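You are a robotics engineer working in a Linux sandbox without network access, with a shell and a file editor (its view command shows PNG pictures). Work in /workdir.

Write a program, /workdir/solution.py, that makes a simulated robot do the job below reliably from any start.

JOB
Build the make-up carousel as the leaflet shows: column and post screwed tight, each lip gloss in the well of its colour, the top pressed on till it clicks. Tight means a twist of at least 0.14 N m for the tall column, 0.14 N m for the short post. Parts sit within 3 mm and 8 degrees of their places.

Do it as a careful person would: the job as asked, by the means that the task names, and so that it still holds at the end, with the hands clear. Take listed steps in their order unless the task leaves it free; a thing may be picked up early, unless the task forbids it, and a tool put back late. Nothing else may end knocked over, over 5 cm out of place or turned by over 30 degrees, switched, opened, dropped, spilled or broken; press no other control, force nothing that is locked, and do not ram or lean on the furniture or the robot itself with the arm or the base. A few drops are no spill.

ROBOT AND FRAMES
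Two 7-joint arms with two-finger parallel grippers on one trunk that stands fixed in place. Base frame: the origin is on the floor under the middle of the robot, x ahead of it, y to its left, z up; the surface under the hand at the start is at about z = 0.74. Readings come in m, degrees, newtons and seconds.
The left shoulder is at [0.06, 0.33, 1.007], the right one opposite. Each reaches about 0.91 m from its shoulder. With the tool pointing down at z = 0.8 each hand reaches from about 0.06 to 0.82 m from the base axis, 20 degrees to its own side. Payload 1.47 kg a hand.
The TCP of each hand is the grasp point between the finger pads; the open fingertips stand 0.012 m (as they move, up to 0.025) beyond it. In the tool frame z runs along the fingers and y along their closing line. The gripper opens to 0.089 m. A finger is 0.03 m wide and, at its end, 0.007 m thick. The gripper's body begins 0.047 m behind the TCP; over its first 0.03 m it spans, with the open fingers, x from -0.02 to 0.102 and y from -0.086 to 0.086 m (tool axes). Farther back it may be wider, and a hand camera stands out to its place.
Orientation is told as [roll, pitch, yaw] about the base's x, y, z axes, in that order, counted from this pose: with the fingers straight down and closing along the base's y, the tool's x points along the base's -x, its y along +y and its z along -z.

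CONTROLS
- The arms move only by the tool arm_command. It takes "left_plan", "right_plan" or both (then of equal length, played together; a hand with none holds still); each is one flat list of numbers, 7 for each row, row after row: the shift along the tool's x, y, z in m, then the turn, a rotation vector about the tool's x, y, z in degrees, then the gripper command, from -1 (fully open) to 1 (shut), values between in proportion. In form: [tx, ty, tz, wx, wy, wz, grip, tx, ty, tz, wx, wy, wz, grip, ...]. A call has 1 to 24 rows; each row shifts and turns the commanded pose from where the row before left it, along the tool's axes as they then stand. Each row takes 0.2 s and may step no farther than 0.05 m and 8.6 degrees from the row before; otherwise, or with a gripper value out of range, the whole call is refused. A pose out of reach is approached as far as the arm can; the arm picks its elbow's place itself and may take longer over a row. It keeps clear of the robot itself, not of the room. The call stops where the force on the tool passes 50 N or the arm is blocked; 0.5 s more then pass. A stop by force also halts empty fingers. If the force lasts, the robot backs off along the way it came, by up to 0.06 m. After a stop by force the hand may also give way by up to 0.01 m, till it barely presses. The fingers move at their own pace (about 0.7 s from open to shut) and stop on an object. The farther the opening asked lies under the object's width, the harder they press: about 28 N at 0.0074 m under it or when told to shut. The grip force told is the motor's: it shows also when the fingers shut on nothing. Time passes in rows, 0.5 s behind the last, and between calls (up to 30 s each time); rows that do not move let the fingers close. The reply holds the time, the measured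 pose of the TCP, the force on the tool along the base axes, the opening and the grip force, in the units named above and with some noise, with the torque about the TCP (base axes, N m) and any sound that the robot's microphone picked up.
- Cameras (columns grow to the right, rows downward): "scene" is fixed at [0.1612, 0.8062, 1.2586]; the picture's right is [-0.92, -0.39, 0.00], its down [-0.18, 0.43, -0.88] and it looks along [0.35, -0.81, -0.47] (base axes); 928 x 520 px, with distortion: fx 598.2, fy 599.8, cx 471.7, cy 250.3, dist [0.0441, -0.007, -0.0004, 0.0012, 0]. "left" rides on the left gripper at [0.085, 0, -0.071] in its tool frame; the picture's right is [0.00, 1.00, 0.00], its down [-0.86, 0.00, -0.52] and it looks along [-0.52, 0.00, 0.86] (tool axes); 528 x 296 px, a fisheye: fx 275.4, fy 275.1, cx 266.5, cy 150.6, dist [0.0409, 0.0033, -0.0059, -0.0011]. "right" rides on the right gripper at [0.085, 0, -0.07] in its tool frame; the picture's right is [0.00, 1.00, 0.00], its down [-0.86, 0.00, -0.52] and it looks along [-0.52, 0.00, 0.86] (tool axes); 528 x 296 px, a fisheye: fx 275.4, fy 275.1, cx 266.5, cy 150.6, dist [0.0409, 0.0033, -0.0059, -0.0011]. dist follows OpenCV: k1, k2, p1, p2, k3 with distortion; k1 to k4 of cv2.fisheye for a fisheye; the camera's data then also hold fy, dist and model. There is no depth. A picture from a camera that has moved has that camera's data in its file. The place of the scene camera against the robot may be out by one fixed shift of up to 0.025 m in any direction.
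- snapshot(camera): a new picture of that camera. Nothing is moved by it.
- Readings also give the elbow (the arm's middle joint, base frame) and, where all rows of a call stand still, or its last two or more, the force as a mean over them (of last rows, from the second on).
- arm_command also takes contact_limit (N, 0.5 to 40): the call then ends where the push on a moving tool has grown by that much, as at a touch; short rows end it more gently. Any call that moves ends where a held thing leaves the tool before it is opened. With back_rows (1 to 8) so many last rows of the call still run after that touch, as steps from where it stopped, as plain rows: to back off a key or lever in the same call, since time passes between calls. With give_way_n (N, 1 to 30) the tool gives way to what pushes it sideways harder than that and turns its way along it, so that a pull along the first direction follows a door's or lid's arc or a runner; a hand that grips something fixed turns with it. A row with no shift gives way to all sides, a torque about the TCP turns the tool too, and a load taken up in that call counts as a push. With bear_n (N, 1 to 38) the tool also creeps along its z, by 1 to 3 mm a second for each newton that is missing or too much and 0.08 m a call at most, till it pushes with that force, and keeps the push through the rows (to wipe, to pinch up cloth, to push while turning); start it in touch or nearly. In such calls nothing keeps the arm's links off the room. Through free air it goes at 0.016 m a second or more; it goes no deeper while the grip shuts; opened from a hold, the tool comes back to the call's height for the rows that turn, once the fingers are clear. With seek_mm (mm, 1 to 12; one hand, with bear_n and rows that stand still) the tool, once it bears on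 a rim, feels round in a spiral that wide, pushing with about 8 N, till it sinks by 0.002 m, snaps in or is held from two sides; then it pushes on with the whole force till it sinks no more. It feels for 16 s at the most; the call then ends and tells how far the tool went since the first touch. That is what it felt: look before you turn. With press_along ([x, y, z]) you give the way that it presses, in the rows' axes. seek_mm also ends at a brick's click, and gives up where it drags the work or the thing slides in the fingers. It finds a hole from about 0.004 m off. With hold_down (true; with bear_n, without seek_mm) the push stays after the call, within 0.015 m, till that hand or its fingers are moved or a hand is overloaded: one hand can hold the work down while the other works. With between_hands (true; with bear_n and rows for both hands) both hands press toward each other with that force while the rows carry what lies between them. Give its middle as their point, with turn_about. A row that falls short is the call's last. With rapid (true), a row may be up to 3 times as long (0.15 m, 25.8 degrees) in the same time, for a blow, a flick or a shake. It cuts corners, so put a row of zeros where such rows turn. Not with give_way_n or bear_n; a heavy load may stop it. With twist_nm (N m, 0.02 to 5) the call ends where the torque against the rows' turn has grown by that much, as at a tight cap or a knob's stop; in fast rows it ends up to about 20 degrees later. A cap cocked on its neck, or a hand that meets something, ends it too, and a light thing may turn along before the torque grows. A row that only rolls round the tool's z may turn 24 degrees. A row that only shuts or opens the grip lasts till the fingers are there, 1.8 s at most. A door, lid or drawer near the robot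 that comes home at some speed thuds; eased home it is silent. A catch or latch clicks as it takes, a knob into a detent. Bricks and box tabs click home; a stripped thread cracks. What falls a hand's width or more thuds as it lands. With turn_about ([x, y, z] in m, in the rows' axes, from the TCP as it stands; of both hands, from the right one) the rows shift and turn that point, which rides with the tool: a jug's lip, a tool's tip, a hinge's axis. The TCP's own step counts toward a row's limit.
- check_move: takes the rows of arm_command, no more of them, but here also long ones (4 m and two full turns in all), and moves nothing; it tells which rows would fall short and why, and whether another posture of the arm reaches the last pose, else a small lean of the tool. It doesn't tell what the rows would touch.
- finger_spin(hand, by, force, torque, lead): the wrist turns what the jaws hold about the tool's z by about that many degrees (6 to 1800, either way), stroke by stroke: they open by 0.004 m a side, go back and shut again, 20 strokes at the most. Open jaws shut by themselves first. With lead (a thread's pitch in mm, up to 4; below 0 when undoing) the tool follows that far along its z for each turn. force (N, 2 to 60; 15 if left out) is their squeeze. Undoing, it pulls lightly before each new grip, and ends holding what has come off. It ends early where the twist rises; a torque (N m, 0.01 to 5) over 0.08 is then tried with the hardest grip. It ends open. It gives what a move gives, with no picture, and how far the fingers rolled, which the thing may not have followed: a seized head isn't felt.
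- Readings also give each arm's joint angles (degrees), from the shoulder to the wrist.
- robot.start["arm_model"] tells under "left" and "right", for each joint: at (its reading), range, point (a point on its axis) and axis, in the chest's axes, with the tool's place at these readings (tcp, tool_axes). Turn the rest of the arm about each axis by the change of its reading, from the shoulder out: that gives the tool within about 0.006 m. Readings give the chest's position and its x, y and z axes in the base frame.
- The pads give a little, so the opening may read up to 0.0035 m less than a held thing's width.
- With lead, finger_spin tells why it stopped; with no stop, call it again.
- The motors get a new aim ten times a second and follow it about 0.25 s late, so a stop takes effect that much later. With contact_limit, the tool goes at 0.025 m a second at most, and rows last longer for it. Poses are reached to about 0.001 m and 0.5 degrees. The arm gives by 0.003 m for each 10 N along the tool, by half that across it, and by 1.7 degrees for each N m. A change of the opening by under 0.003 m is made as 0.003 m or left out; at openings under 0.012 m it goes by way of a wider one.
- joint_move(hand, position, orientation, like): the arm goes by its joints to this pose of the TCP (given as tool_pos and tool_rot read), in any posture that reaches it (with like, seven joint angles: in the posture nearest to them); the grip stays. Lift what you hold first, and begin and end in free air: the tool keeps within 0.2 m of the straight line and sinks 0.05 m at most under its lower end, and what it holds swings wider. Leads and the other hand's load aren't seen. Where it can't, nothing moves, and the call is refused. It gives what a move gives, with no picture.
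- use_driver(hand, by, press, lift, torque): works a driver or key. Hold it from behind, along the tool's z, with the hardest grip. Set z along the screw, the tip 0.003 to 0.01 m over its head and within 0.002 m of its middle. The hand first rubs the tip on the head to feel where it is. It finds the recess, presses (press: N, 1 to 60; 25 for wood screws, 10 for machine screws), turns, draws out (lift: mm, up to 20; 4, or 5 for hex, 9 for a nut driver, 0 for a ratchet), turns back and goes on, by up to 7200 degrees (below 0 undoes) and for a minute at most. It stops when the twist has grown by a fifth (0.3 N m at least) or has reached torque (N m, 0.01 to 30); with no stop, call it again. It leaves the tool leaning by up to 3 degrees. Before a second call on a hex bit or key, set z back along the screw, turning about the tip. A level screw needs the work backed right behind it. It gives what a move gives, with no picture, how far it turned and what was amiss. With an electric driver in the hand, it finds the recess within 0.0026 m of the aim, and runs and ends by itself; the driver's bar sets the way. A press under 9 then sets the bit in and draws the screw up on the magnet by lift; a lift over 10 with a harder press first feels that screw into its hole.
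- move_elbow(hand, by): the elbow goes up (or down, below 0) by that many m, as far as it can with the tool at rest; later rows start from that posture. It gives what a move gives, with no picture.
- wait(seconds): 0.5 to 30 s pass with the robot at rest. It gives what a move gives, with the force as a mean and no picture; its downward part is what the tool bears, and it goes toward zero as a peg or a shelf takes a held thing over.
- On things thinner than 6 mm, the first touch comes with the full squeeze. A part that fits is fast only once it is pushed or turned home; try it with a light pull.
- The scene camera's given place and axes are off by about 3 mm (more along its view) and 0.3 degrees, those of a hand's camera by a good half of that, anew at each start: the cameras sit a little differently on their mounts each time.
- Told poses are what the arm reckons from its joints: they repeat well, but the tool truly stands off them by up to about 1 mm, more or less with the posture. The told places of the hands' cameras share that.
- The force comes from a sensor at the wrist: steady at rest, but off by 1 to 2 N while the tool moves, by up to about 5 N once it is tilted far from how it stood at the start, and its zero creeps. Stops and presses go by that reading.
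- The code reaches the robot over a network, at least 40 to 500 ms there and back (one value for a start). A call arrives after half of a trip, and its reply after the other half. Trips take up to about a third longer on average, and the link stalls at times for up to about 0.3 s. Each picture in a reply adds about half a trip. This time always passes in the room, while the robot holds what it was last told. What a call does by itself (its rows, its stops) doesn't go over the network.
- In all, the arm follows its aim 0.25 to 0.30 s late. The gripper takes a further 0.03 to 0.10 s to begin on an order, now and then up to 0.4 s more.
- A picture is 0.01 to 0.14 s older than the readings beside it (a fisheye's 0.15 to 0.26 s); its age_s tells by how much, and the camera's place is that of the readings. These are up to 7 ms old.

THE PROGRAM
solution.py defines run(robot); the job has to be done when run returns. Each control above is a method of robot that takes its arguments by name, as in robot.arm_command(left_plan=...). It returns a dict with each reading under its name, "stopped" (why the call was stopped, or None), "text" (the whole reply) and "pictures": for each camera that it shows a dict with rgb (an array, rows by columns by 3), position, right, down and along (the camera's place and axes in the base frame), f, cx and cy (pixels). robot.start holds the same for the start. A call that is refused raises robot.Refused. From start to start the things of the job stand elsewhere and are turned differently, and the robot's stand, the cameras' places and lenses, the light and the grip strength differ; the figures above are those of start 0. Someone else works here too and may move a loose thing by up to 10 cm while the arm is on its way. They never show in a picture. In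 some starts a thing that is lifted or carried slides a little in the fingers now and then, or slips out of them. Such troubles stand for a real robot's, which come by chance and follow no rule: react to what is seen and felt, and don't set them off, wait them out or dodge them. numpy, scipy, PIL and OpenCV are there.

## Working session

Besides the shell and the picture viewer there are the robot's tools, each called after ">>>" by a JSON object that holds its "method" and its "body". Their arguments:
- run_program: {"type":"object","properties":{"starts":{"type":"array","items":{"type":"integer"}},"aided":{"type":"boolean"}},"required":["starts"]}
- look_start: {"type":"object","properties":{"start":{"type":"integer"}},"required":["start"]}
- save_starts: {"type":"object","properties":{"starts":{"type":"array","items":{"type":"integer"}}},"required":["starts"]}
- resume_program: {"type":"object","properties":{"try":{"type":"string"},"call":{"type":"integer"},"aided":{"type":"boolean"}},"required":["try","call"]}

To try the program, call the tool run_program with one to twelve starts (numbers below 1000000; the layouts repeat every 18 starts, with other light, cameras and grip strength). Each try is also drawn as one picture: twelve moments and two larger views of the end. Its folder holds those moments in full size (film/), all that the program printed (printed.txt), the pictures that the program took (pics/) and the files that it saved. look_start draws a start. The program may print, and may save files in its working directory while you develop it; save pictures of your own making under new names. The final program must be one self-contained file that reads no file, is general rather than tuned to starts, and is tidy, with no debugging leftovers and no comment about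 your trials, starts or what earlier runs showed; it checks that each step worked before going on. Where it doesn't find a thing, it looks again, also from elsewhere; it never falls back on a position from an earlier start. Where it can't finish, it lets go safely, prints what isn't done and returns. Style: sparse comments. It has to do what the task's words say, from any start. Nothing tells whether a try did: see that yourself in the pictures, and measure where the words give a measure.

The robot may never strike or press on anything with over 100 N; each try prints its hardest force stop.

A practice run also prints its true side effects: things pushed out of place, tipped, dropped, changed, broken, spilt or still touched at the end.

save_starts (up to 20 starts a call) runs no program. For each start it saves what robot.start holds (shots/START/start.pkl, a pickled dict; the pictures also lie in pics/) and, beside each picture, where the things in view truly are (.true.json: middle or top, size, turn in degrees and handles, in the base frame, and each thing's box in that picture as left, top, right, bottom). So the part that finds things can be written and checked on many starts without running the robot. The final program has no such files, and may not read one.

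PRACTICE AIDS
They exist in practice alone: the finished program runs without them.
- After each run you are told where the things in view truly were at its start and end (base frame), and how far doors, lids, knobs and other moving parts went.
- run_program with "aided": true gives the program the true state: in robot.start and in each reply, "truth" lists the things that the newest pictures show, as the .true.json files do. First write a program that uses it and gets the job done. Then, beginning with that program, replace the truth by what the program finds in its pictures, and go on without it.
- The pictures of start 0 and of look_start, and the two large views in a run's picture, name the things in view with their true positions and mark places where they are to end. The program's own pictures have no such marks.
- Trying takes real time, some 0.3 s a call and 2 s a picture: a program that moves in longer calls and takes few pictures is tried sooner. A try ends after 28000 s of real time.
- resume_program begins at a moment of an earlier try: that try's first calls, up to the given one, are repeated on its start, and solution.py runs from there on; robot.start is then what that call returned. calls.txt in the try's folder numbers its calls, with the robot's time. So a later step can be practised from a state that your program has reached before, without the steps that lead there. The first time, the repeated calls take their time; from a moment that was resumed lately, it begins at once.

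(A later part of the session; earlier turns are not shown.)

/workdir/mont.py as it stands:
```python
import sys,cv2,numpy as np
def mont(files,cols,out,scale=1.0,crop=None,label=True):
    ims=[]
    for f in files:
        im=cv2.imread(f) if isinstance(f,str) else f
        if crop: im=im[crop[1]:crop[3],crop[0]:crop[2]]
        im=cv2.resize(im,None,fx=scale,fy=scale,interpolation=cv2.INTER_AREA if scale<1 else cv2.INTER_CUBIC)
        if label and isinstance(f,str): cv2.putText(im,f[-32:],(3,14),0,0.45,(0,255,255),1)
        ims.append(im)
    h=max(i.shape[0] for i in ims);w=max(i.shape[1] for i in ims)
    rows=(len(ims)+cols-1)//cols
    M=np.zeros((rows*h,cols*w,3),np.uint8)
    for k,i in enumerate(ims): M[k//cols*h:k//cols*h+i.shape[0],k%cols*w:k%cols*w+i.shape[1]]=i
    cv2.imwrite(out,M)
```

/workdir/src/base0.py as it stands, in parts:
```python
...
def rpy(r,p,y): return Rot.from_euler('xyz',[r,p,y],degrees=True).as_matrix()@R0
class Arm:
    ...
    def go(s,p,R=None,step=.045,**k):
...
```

View /workdir/v/a.png

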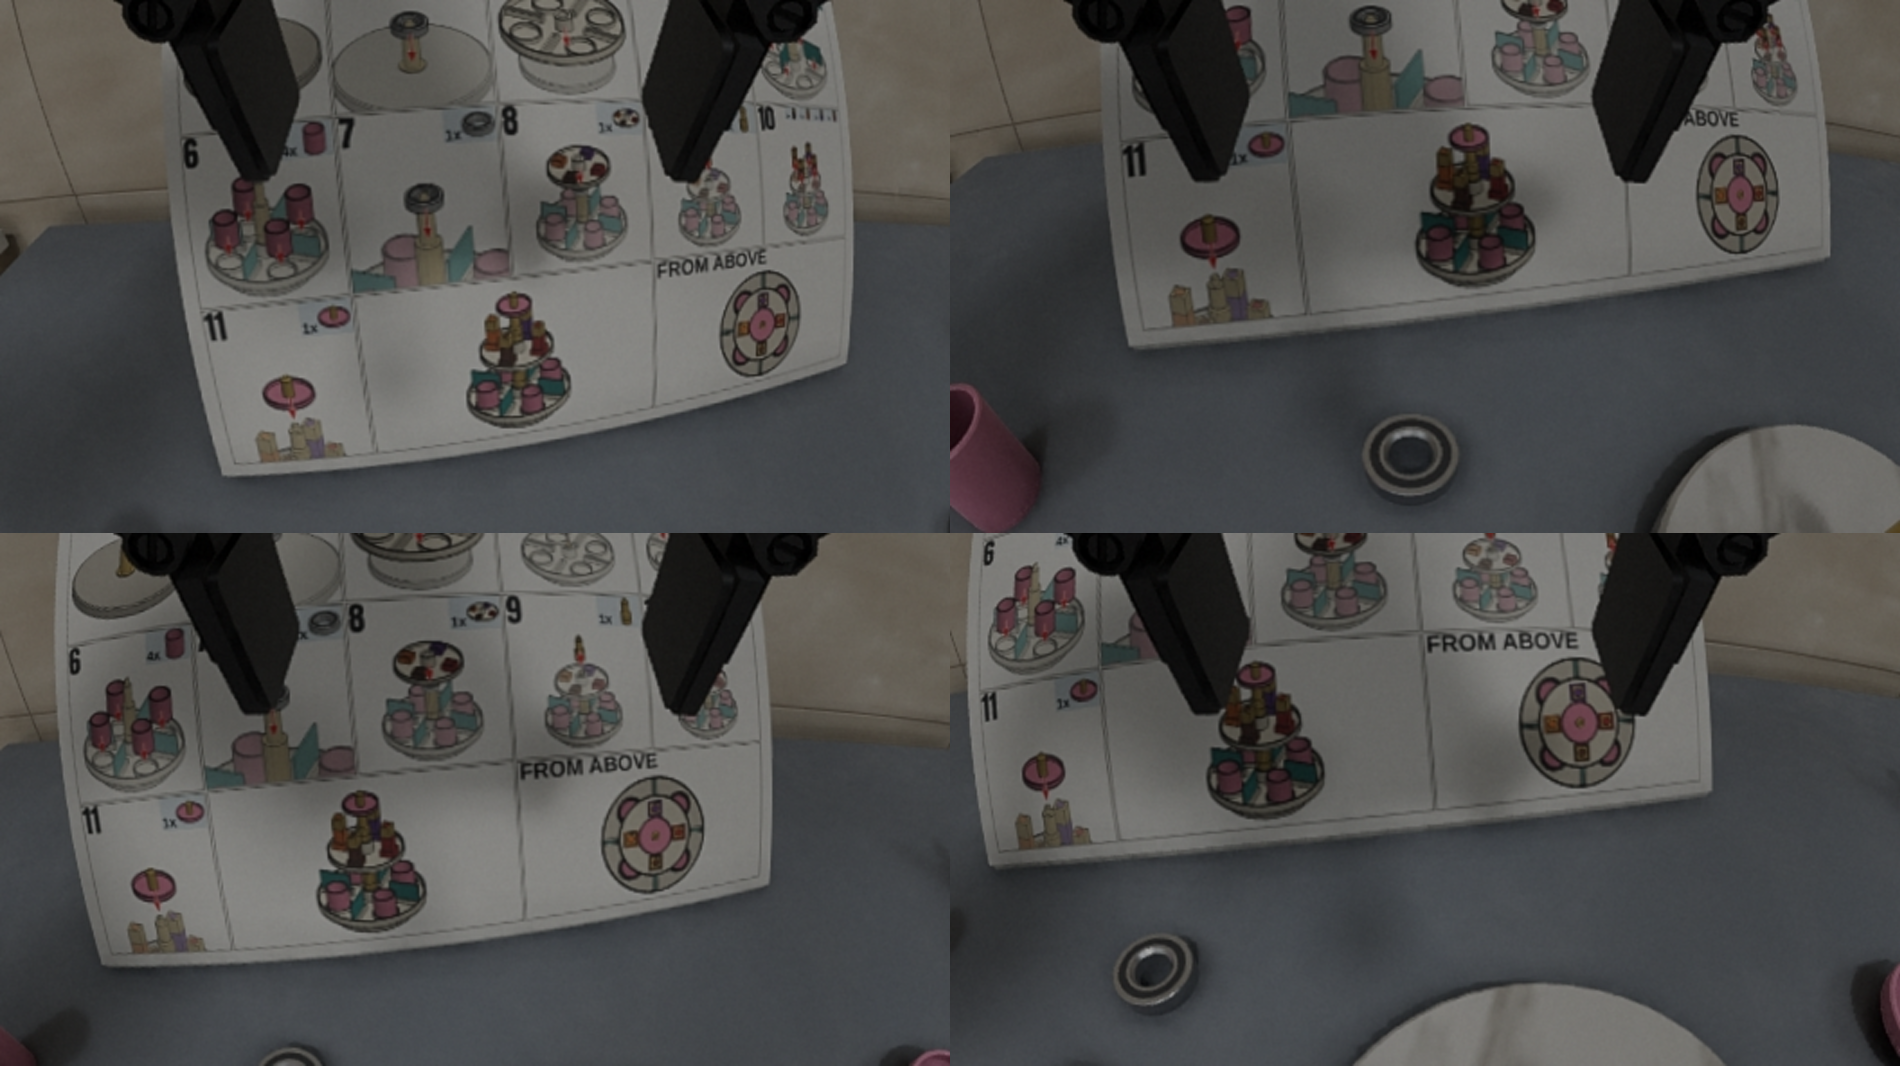

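```bash
cd /workdir; cat > devcam.py <<'E'
import json,cv2,numpy as np
class Cam:
    def __init__(s,d,rgb=None):
        s.d=d;s.rgb=d.get('rgb') if rgb is None else rgb
        s.c=np.array(d['position'],float);M=np.array([d['right'],d['down'],d['along']],float)
        u,_,v=np.linalg.svd(M);s.M=u@v
        s.f=np.array([d['f'],d['fy']]);s.pp=np.array([d['cx'],d['cy']]);s.k=np.array(d['dist'],float);s.fish=d['model']=='fisheye'
    def px(s,P):
        q=(np.asarray(P,float)-s.c)@s.M.T
        if s.fish:
            r=np.hypot(q[...,0],q[...,1])+1e-12;t=np.arctan2(r,q[...,2]);t2=t*t;k=s.k
            td=t*(1+t2*(k[0]+t2*(k[1]+t2*(k[2]+t2*k[3]))))
            return q[...,:2]*(td/r)[...,None]*s.f+s.pp
        x=q[...,0]/q[...,2];y=q[...,1]/q[...,2];r2=x*x+y*y;k1,k2,p1,p2,k3=s.k
        g=1+r2*(k1+r2*(k2+r2*k3))
        return np.stack([x*g+2*p1*x*y+p2*(r2+2*x*x),y*g+p1*(r2+2*y*y)+2*p2*x*y],-1)*s.f+s.pp
    def ray(s,uv):
        uv=np.asarray(uv,float);K=np.array([[s.f[0],0,s.pp[0]],[0,s.f[1],s.pp[1]],[0,0,1]])
        n=(cv2.fisheye.undistortPoints if s.fish else cv2.undistortPoints)(uv.reshape(-1,1,2),K,s.k).reshape(uv.shape)
        d=np.concatenate([n,np.ones(n.shape[:-1]+(1,))],-1)@s.M
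        return d/np.linalg.norm(d,axis=-1,keepdims=True)
    def onz(s,uv,z):
        d=s.ray(uv);return s.c+d*((z-s.c[2])/d[...,2:3])
def load(f):
    f=f[:-4] if f.endswith('.png') else f
    return Cam(json.load(open(f+'.json')),cv2.imread(f+'.png')[:,:,::-1].copy())
def ortho(c,x0,x1,y0,y1,z,res):
    X,Y=np.meshgrid(np.arange(x1,x0,-res),np.arange(y1,y0,-res),indexing='ij')
    uv=c.px(np.stack([X,Y,np.full_like(X,z)],-1)).astype(np.float32)
    return cv2.remap(c.rgb,uv[...,0],uv[...,1],cv2.INTER_CUBIC)
E
python3 -c "
from devcam import *
c=load('shots/0/pics/000_right.png')
for n,uv,z in [('sdeck',(272,92),.755),('col',(163,135),.75),('peg',(155,88),.75),('post',(432,80),.752),('top',(270,222),.755)]: print(n,c.onz(uv,z))
"
```

```text
sdeck [ 0.45340612 -0.27589791  0.755     ]
col [ 0.51491273 -0.42799212  0.75      ]
peg [ 0.44559829 -0.42726802  0.75      ]
post [ 0.42846732 -0.05907242  0.752     ]
top [ 0.6769727  -0.27684996  0.755     ]
```

```bash
cd /workdir; cat src/base0.py - > solution.py <<'E'
def run(robot):
    L=Arm(robot,'left');R=Arm(robot,'right')
    def orbit(A,x,y,z,yaws,safe=.95):
        A.go([A.p[0],A.p[1],max(safe,A.p[2])]);A.go([x,y,safe],rpy(0,0,yaws[0]))
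        for a in yaws:
            A.go([x,y,z],rpy(0,0,a));robot.snapshot(camera=A.n)
        A.go([x,y,safe],rpy(0,0,yaws[-1]/2));A.go([x,y,safe],rpy(0,0,0))
    R.go([.35,-.45,1.05])
    L.go([.72,0.0,1.03],rpy(0,-40,0));robot.snapshot(camera='left')
    L.go([.74,0.06,1.02],rpy(0,-40,0));robot.snapshot(camera='left')
    L.go([.6,0.06,1.02],rpy(0,0,0))
    orbit(L,.48,.12,.84,[0,90,180])
    orbit(L,.48,.28,.84,[0,90,180])
    orbit(L,.58,.331,.83,[0,90])
    L.go([.4,.4,1.0])
    orbit(R,.654,-.098,.84,[0,-90,-180])
    orbit(R,.515,-.083,.80,[0,-60])
    orbit(R,.428,-.059,.83,[0,-90,-180])
    orbit(R,.453,-.276,.82,[0,-90,-180])
    orbit(R,.677,-.277,.81,[0,-90,-180])
    orbit(R,.515,-.428,.89,[0,-90,-180])
    orbit(R,.538,-.555,.84,[0,-90])
    R.go([.5,-.2,.95]);R.go([.55,-.30,.85],rpy(0,-55,-90));robot.snapshot(camera='right')
    R.go([.515,-.36,.87],rpy(0,-45,-90));robot.snapshot(camera='right')
E
```

```text
(no output)
```

>>> {"method": "run_program", "body": {"starts": [0]}}

```text
start 0: the program ran to its end; ended at 218 s after 106 calls; force stops 0; side effects: none; picture: runs/003_start0/film.png
truly, at the start (base frame, m): carousel foot middle [0.654, -0.098, 0.773], turned 70.0 degrees; bearing ring middle [0.729, 0.044, 0.744], turned 96.0 degrees; bearing ring middle [0.515, -0.083, 0.744], turned 84.0 degrees; divider middle [0.428, 0.28, 0.768], turned -90.0 degrees; brush pot middle [0.696, 0.21, 0.763], turned 48.0 degrees; divider middle [0.461, 0.28, 0.768], turned -90.0 degrees; brush pot middle [0.637, 0.05, 0.763], turned -124.0 degrees; divider middle [0.5, 0.28, 0.768], turned -90.0 degrees; brush pot middle [0.58, 0.331, 0.763], turned -92.0 degrees; divider middle [0.536, 0.28, 0.768], turned -90.0 degrees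; brush pot middle [0.455, 0.426, 0.763], turned -126.0 degrees; lip gloss middle [0.574, -0.476, 0.771], turned -118.0 degrees; lip gloss middle [0.538, -0.555, 0.771], turned -88.0 degrees; lip gloss middle [0.827, -0.445, 0.771], turned 4.0 degrees; lip gloss middle [0.43, -0.131, 0.771], turned 28.0 degrees; large deck middle [0.48, 0.12, 0.754], turned -80.0 degrees
truly, at the end (base frame, m): carousel foot middle [0.654, -0.098, 0.773], turned 70.0 degrees; bearing ring middle [0.729, 0.044, 0.744], turned 96.0 degrees; bearing ring middle [0.515, -0.083, 0.744], turned 84.0 degrees; divider middle [0.428, 0.28, 0.768], turned -90.0 degrees; brush pot middle [0.696, 0.21, 0.763], turned 48.0 degrees; divider middle [0.461, 0.28, 0.768], turned -90.0 degrees; brush pot middle [0.637, 0.05, 0.763], turned -124.0 degrees; divider middle [0.5, 0.28, 0.768], turned -90.0 degrees; brush pot middle [0.58, 0.331, 0.763], turned -92.0 degrees; divider middle [0.536, 0.28, 0.768], turned -90.0 degrees; brush pot middle [0.455, 0.426, 0.763], turned -126.0 degrees; lip gloss middle [0.574, -0.476, 0.771], turned -118.0 degrees; lip gloss middle [0.538, -0.555, 0.771], turned -88.0 degrees; lip gloss middle [0.827, -0.445, 0.771], turned 4.0 degrees; lip gloss middle [0.43, -0.131, 0.771], turned 28.0 degrees; large deck middle [0.48, 0.12, 0.754], turned -80.0 degrees
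 0.66 [] None 108.5 [0.5149, -0.0834, 0.9498] [0.0, -0.2, 0.2]
call 1.24 [] None 110.2 [0.4287, -0.0591, 0.9501] [-0.2, 0.0, -0.4]
call 0.99 [] None 111.8 [0.4266, -0.0575, 0.8296] [-0.2, 0.2, 0.3]
call 1.92 [] None 116.0 [0.4296, -0.0603, 0.8303] [0.2, 0.1, -90.3]
call 1.87 [] None 120.2 [0.4276, -0.0587, 0.8299] [-0.1, 0.0, -179.8]
call 2.02 [] None 124.4 [0.4278, -0.0589, 0.9507] [-0.1, 0.1, -89.9]
call 2.0 [] None 128.0 [0.4275, -0.0585, 0.9489] [0.0, 0.2, -0.1]
call 0.62 [] None 129.3 [0.4275, -0.0586, 0.9501] [-0.1, 0.1, -0.2]
call 1.41 [] None 132.1 [0.4542, -0.2751, 0.949] [0.3, 0.0, 0.0]
call 1.48 [] None 134.6 [0.4531, -0.2775, 0.8208] [-0.3, 0.0, -0.1]
call 2.16 [] None 138.8 [0.4526, -0.2754, 0.8194] [0.2, -0.1, -90.0]
call 2.25 [] None 143.0 [0.4532, -0.2766, 0.8195] [-0.1, -0.2, -179.8]
call 2.15 [] None 147.4 [0.4526, -0.2761, 0.9507] [0.2, 0.2, -90.2]
call 2.2 [] None 150.8 [0.453, -0.2765, 0.9495] [0.0, 0.1, 0.6]
call 0.73 [] None 152.1 [0.4529, -0.2767, 0.9492] [0.0, 0.1, 0.4]
call 1.25 [] None 154.1 [0.6766, -0.2775, 0.9505] [-0.2, 0.2, -0.1]
call 1.12 [] None 155.9 [0.6774, -0.276, 0.8092] [-0.1, -0.2, 0.0]
call 2.21 [] None 160.1 [0.6763, -0.2771, 0.811] [-0.1, 0.1, -90.0]
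call 2.21 [] None 164.4 [0.6772, -0.2773, 0.81] [-0.1, -0.1, 179.9]
call 2.14 [] None 168.7 [0.6778, -0.2777, 0.9502] [0.0, 0.3, -89.9]
call 1.83 [] None 172.2 [0.677, -0.2767, 0.9498] [-0.1, -0.2, 0.2]
call 0.62 [] None 173.4 [0.6771, -0.2766, 0.9499] [-0.1, -0.2, 0.1]
call 1.34 [] None 175.5 [0.514, -0.427, 0.9519] [-0.3, 0.0, 0.0]
call 0.75 [] None 176.9 [0.5153, -0.4289, 0.8893] [0.0, 0.4, -0.1]
call 1.86 [] None 181.1 [0.5147, -0.4277, 0.8905] [0.4, 0.1, -90.1]
call 2.28 [] None 185.3 [0.5152, -0.4275, 0.8907] [0.0, -0.1, -180.0]
call 2.24 [] None 189.5 [0.5146, -0.4273, 0.9493] [0.0, 0.0, -89.9]
call 2.02 [] None 193.0 [0.5152, -0.4279, 0.9506] [0.2, -0.1, -0.1]
call 0.74 [] None 194.2 [0.5151, -0.428, 0.9505] [0.2, -0.1, -0.3]
call 1.88 [] None 196.8 [0.5395, -0.5544, 0.9505] [-0.2, -0.3, 0.4]
call 1.81 [] None 199.2 [0.5369, -0.556, 0.8398] [0.0, 0.2, -0.2]
call 2.39 [] None 203.4 [0.5377, -0.5548, 0.8401] [-0.2, 0.2, -89.8]
call 1.64 [] None 206.4 [0.538, -0.5545, 0.9505] [-0.2, -0.1, -45.0]
call 1.43 [] None 208.7 [0.5382, -0.5554, 0.9489] [-0.1, -0.1, -0.1]
call 1.93 [] None 211.3 [0.4993, -0.2001, 0.9509] [-0.2, 0.0, 0.0]
call 2.21 [] None 215.0 [0.5497, -0.3, 0.8499] [0.1, -55.0, -90.4]
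call 1.05 [] None 217.3 [0.5148, -0.3607, 0.87] [0.0, -45.0, -89.7]
```

```bash
cd /workdir; ls runs/003_start0/pics/*.png | tr '\n' ' '; python3 -c "
from mont import *
import glob
fs=sorted(glob.glob('runs/003_start0/pics/0*.png')+glob.glob('runs/003_start0/pics/1*.png'))[3:]
mont([cv2.imread(f)[::-1,::-1] for f in fs[:2]],2,'v/a.png',1.8)
mont(fs[2:10],3,'v/b.png',1.2)
mont(fs[10:19],3,'v/c.png',1.2)
mont(fs[19:],3,'v/d.png',1.2)
"
```

```text
runs/003_start0/pics/000_left.png runs/003_start0/pics/000_right.png runs/003_start0/pics/000_scene.png runs/003_start0/pics/003_left.png runs/003_start0/pics/006_left.png runs/003_start0/pics/012_left.png runs/003_start0/pics/015_left.png runs/003_start0/pics/017_left.png runs/003_start0/pics/025_left.png runs/003_start0/pics/028_left.png runs/003_start0/pics/030_left.png runs/003_start0/pics/038_left.png runs/003_start0/pics/041_left.png runs/003_start0/pics/050_right.png runs/003_start0/pics/053_right.png runs/003_start0/pics/055_right.png runs/003_start0/pics/063_right.png runs/003_start0/pics/066_right.png runs/003_start0/pics/073_right.png runs/003_start0/pics/076_right.png runs/003_start0/pics/078_right.png runs/003_start0/pics/086_right.png runs/003_start0/pics/088_right.png runs/003_start0/pics/091_right.png runs/003_start0/pics/099_right.png runs/003_start0/pics/101_right.png runs/003_start0/pics/104_right.png runs/003_start0/pics/111_right.png runs/003_start0/pics/113_right.png runs/003_start0/pics/116_right.png runs/003_start0/pics/123_right.png runs/003_start0/pics/125_right.png runs/003_start0/pics/131_right.png runs/003_start0/pics/133_right.png 
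```

View /workdir/v/a.png

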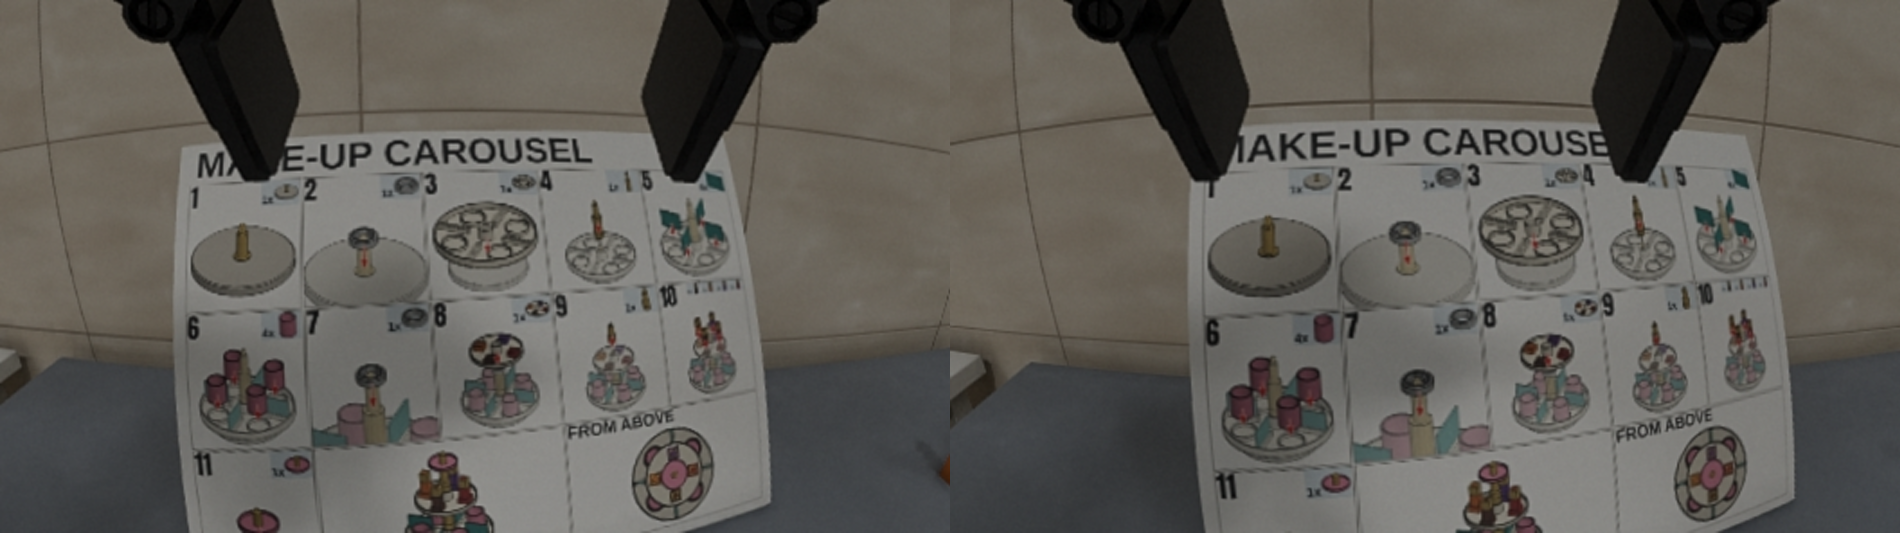

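View /workdir/v/b.png

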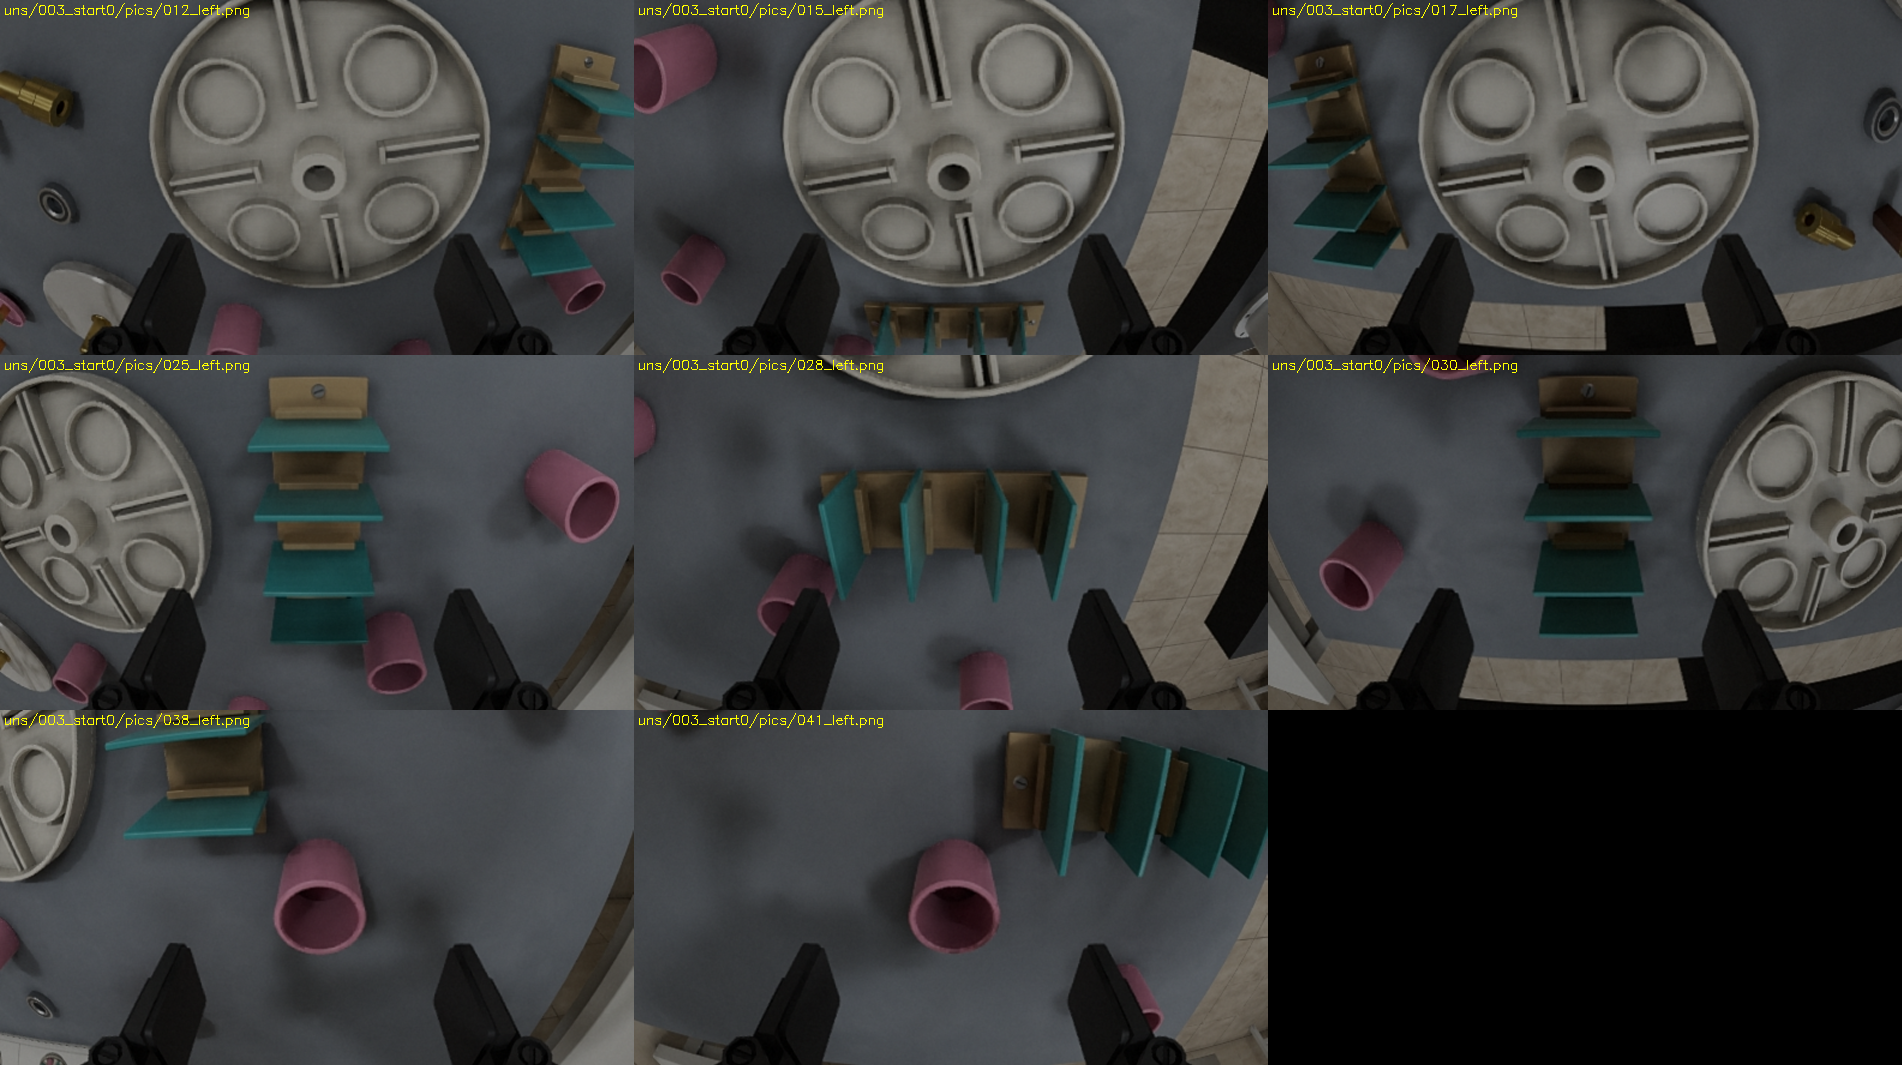

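View /workdir/v/c.png

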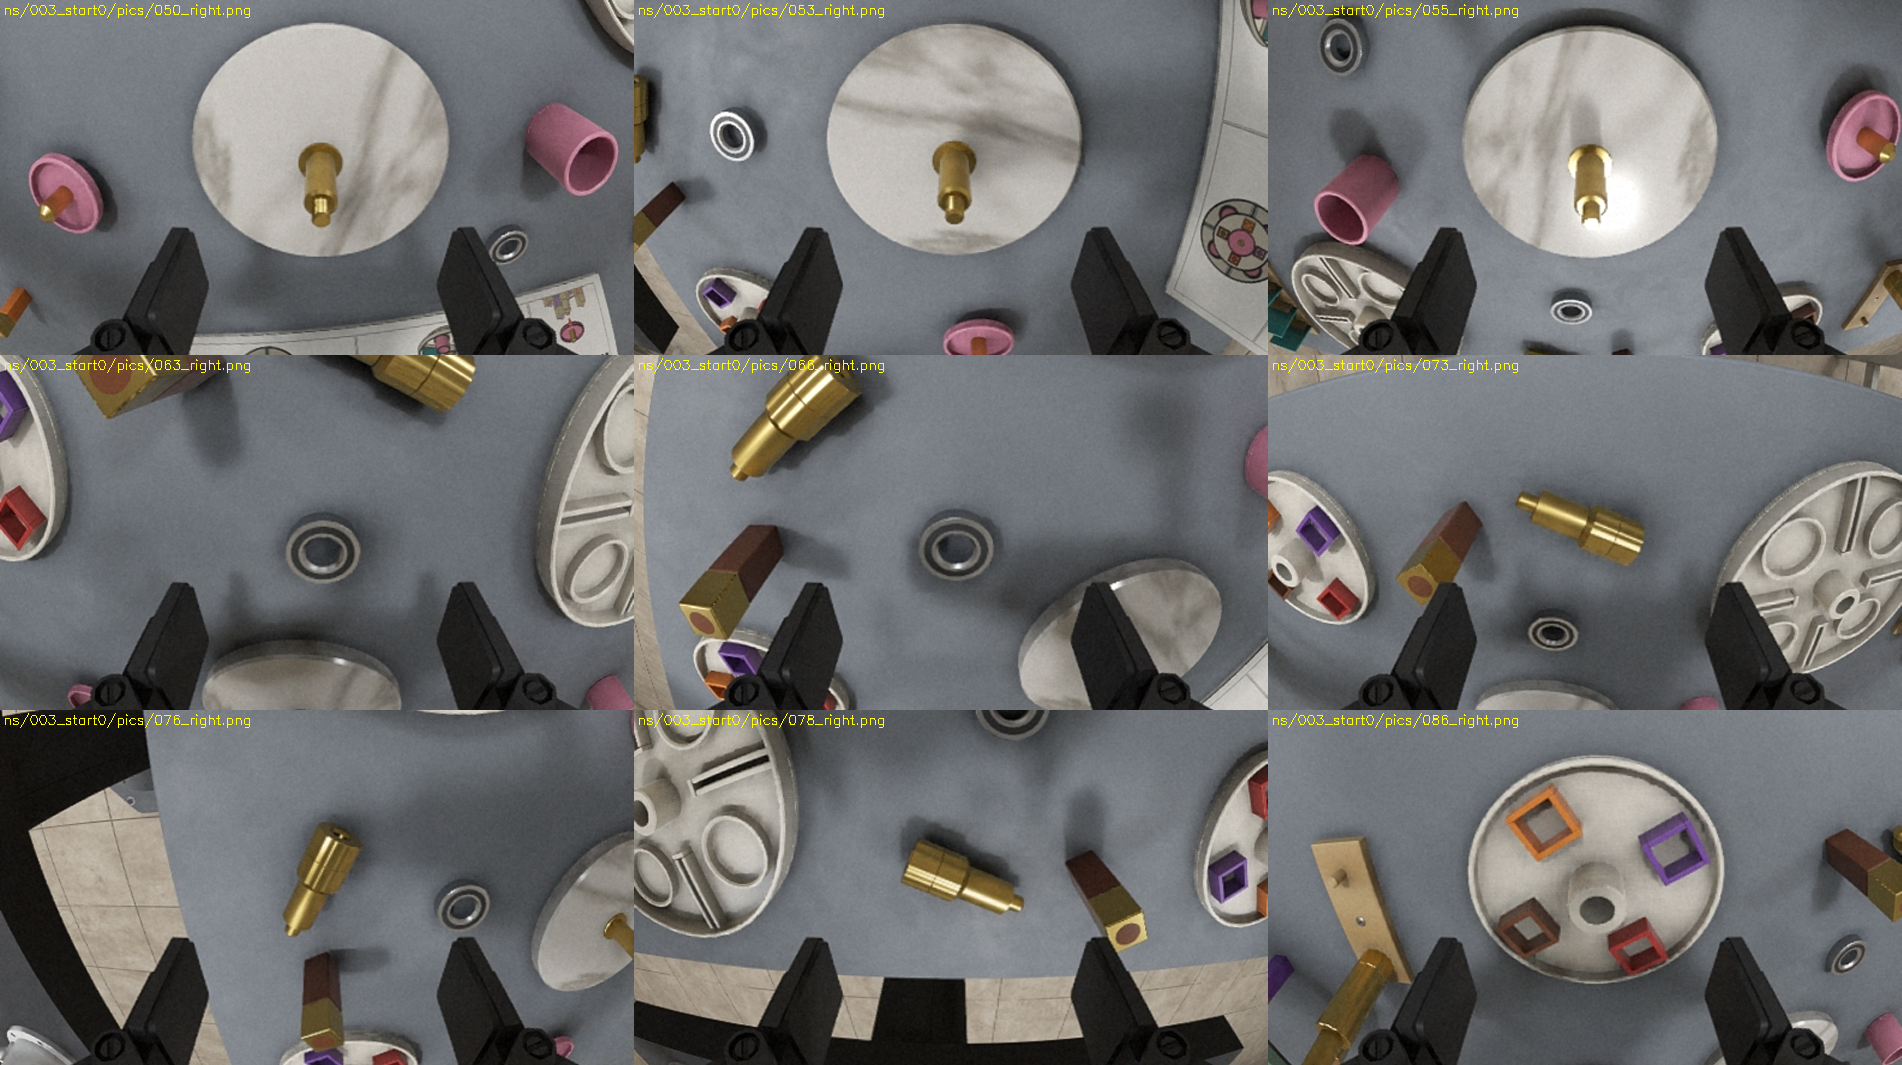

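View /workdir/v/d.png

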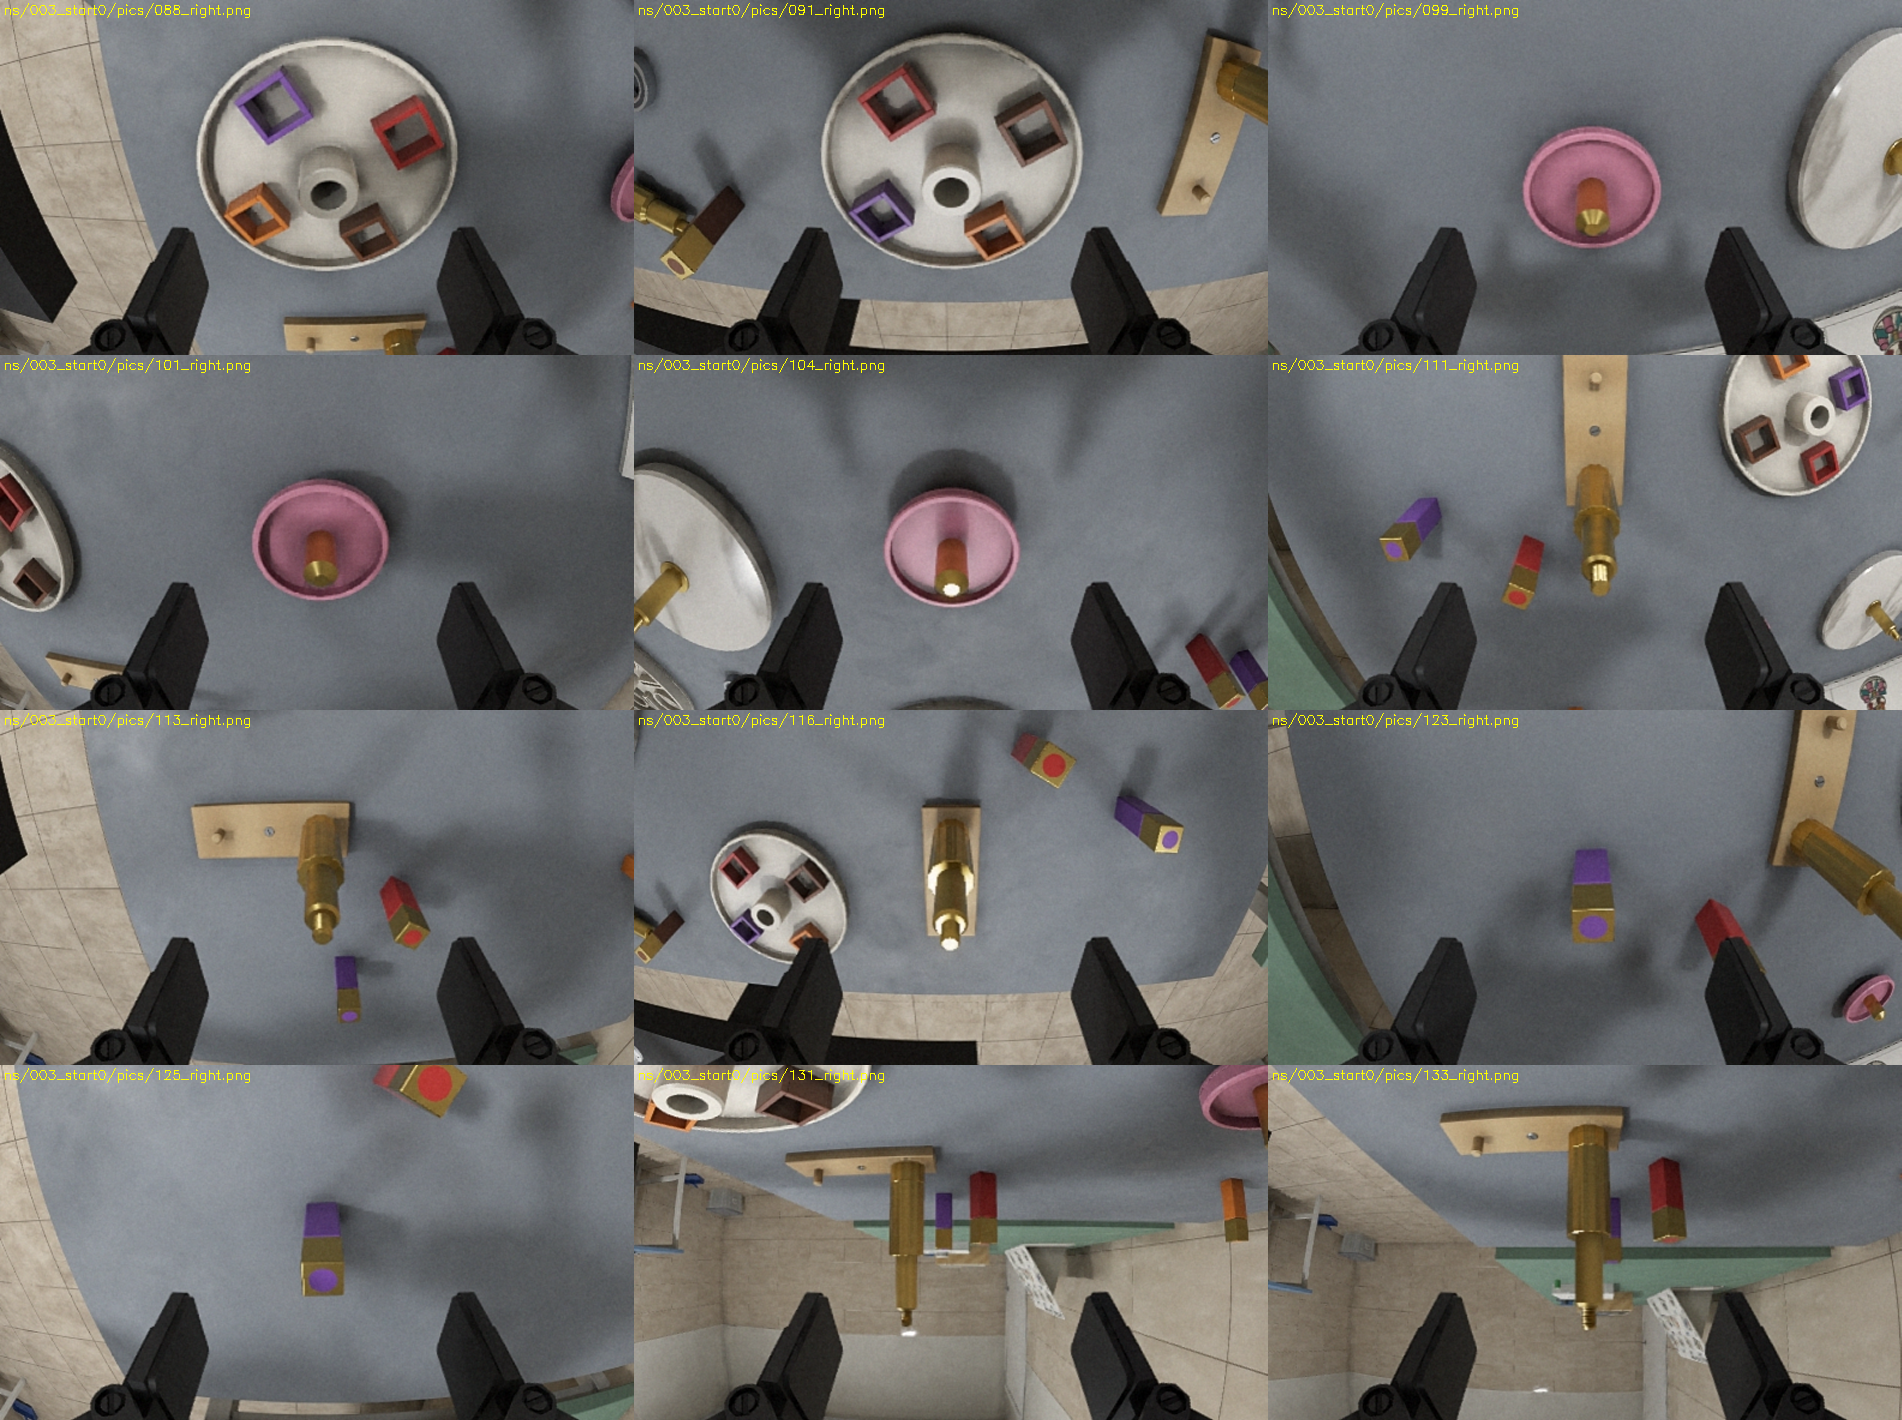

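```bash
cd /workdir; cat >> devcam.py <<'E'
def plane(c,o,u,v,a0,a1,b0,b1,res=.0002,grid=.01,gain=1.0):
    A,B=np.meshgrid(np.arange(a0,a1,res),np.arange(b1,b0,-res))
    P=np.array(o)+A[...,None]*np.array(u)+B[...,None]*np.array(v)
    uv=c.px(P).astype(np.float32)
    im=cv2.remap(c.rgb,uv[...,0],uv[...,1],cv2.INTER_CUBIC)[:,:,::-1].astype(float)*gain
    im=np.clip(im,0,255).astype(np.uint8).copy()
    if grid:
        ov=im.copy()
        for a in np.arange(np.ceil(a0/grid)*grid,a1,grid):
            x=int(round((a-a0)/res));cv2.line(ov,(x,0),(x,im.shape[0]),(255,255,0),1);cv2.putText(im,f'{a*1000:.0f}',(x+1,10),0,.35,(0,255,255),1)
        for b in np.arange(np.ceil(b0/grid)*grid,b1,grid):
            y=int(round((b1-b)/res));cv2.line(ov,(0,y),(im.shape[1],y),(255,255,0),1);cv2.putText(im,f'{b*1000:.0f}',(0,y-1),0,.35,(0,255,255),1)
        im=cv2.addWeighted(im,.75,ov,.25,0)
    return im
def vplane(c,x,y,a,z1,z0=-.005,**k):
    d=np.array([x,y,0])-c.c;d[2]=0;d/=np.linalg.norm(d);u=np.array([d[1],-d[0],0])
    return plane(c,[x,y,.74],u,[0,0,1],-a,a,z0,z1,**k)
def hplane(c,x,y,z,a,**k):
    return plane(c,[x,y,z],[0,-1,0],[1,0,0],-a,a,-a,a,**k)
def tri(cs,uvs):
    A=np.zeros((3,3));b=np.zeros(3)
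    for c,uv in zip(cs,uvs):
        d=c.ray(np.array(uv,float));P=np.eye(3)-np.outer(d,d);A+=P;b+=P@c.c
    return np.linalg.solve(A,b)
E
python3 -c "
from devcam import *
from mont import mont
R=lambda n:load(f'runs/003_start0/pics/{n:03d}_right')
print(tri([R(111),R(113),R(116),R(133)],[((1599-1268)/1.2,(589-355)/1.2),(322/1.2,(936-710)/1.2),((950-634)/1.2,(943-710)/1.2),((1589-1268)/1.2,(1327-1065)/1.2)]))
ims=[vplane(R(131),.5145,-.4295,.03,.125,res=.00015),vplane(R(133),.5145,-.4295,.03,.125,res=.00015)]
s=load('shots/12/pics/000_scene'); ims.append(vplane(s,.59,-.05,.08,.125,res=.00015))
mont(ims[:2],3,'v/a.png')
ims=[cv2.resize(cv2.imread(f'shots/{i}/pics/000_scene.png')[y:y+h,x:x+w],None,fx=4,fy=4,interpolation=cv2.INTER_CUBIC) for i,x,y,w,h in [(1,400,420,120,70),(1,570,320,120,70),(6,600,420,120,80),(10,560,385,120,80),(12,620,425,120,80),(3,690,345,120,80),(1,395,225,120,70),(6,420,265,120,70)]]
mont(ims,4,'v/b.png')
"
```

```text
[ 0.51450565 -0.4245395   0.85989611]
```

View /workdir/v/a.png

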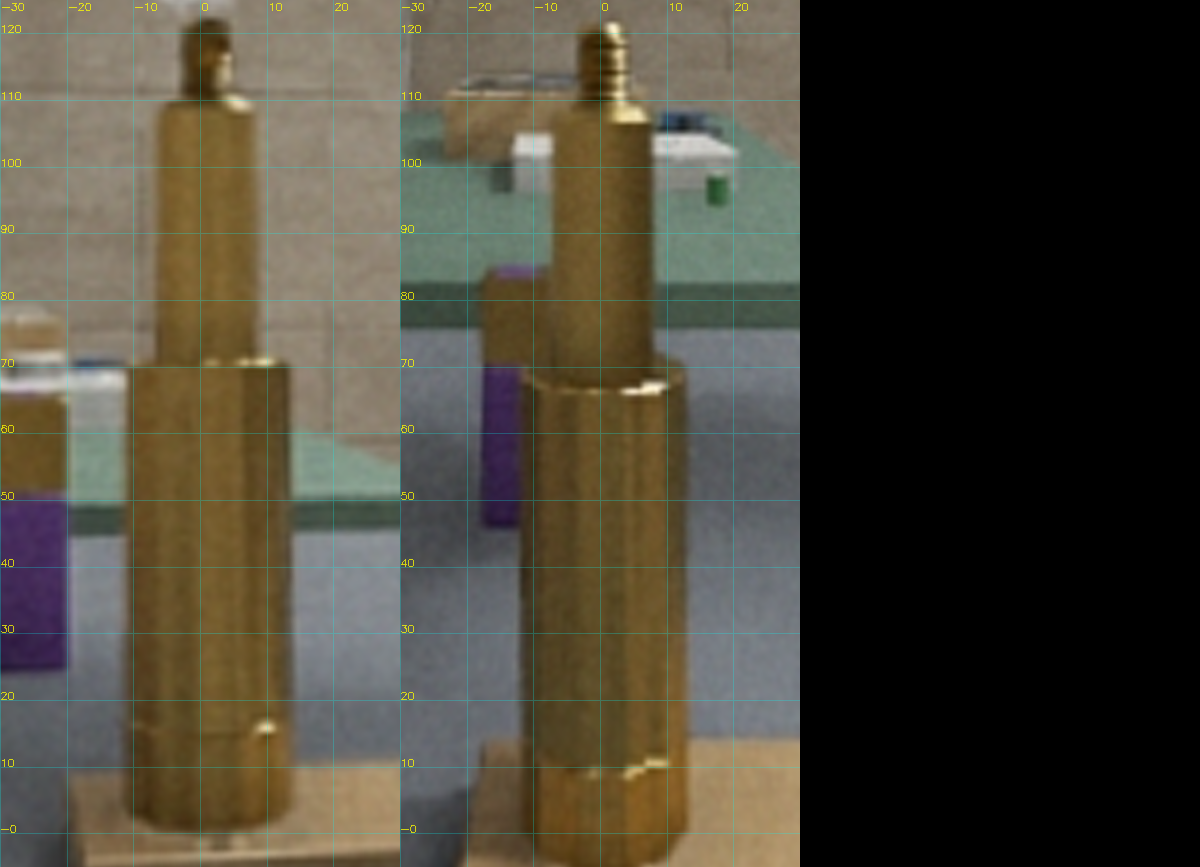

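View /workdir/v/b.png

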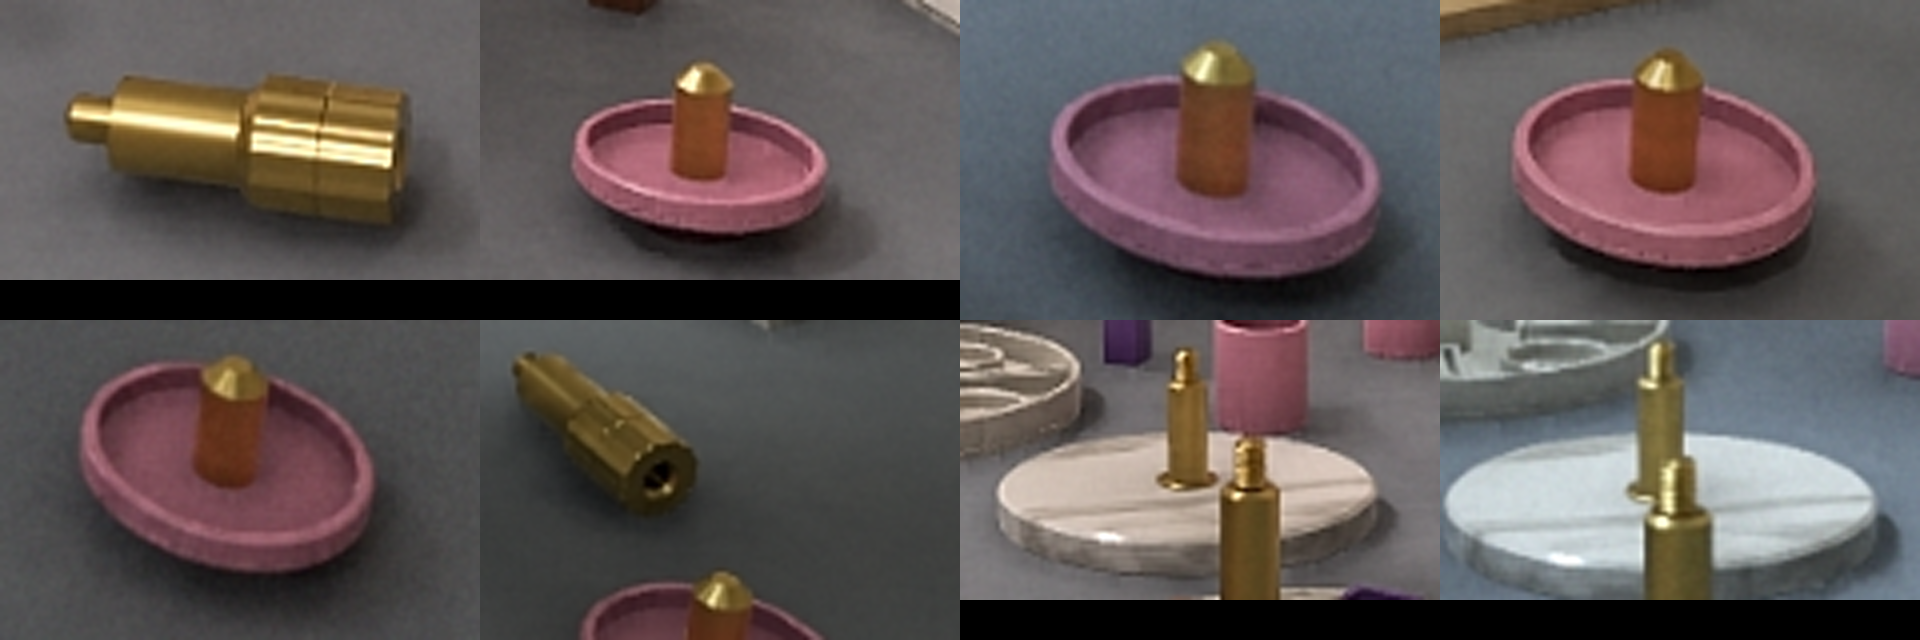

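```bash
cd /workdir; python3 -c "
from devcam import *
from mont import mont
R=lambda n:load(f'runs/003_start0/pics/{n:03d}_right')
L=lambda n:load(f'runs/003_start0/pics/{n:03d}_left')
ims=[hplane(L(n),.48,.12,.751,.1,res=.00021,gain=1.7) for n in (12,17)]
mont(ims,2,'v/a.png')
ims=[hplane(R(n),.4535,-.2735,.755,.07,res=.00015,gain=1.2) for n in (86,91)]
mont(ims,2,'v/b.png')
"
```

```text
(no output)
```

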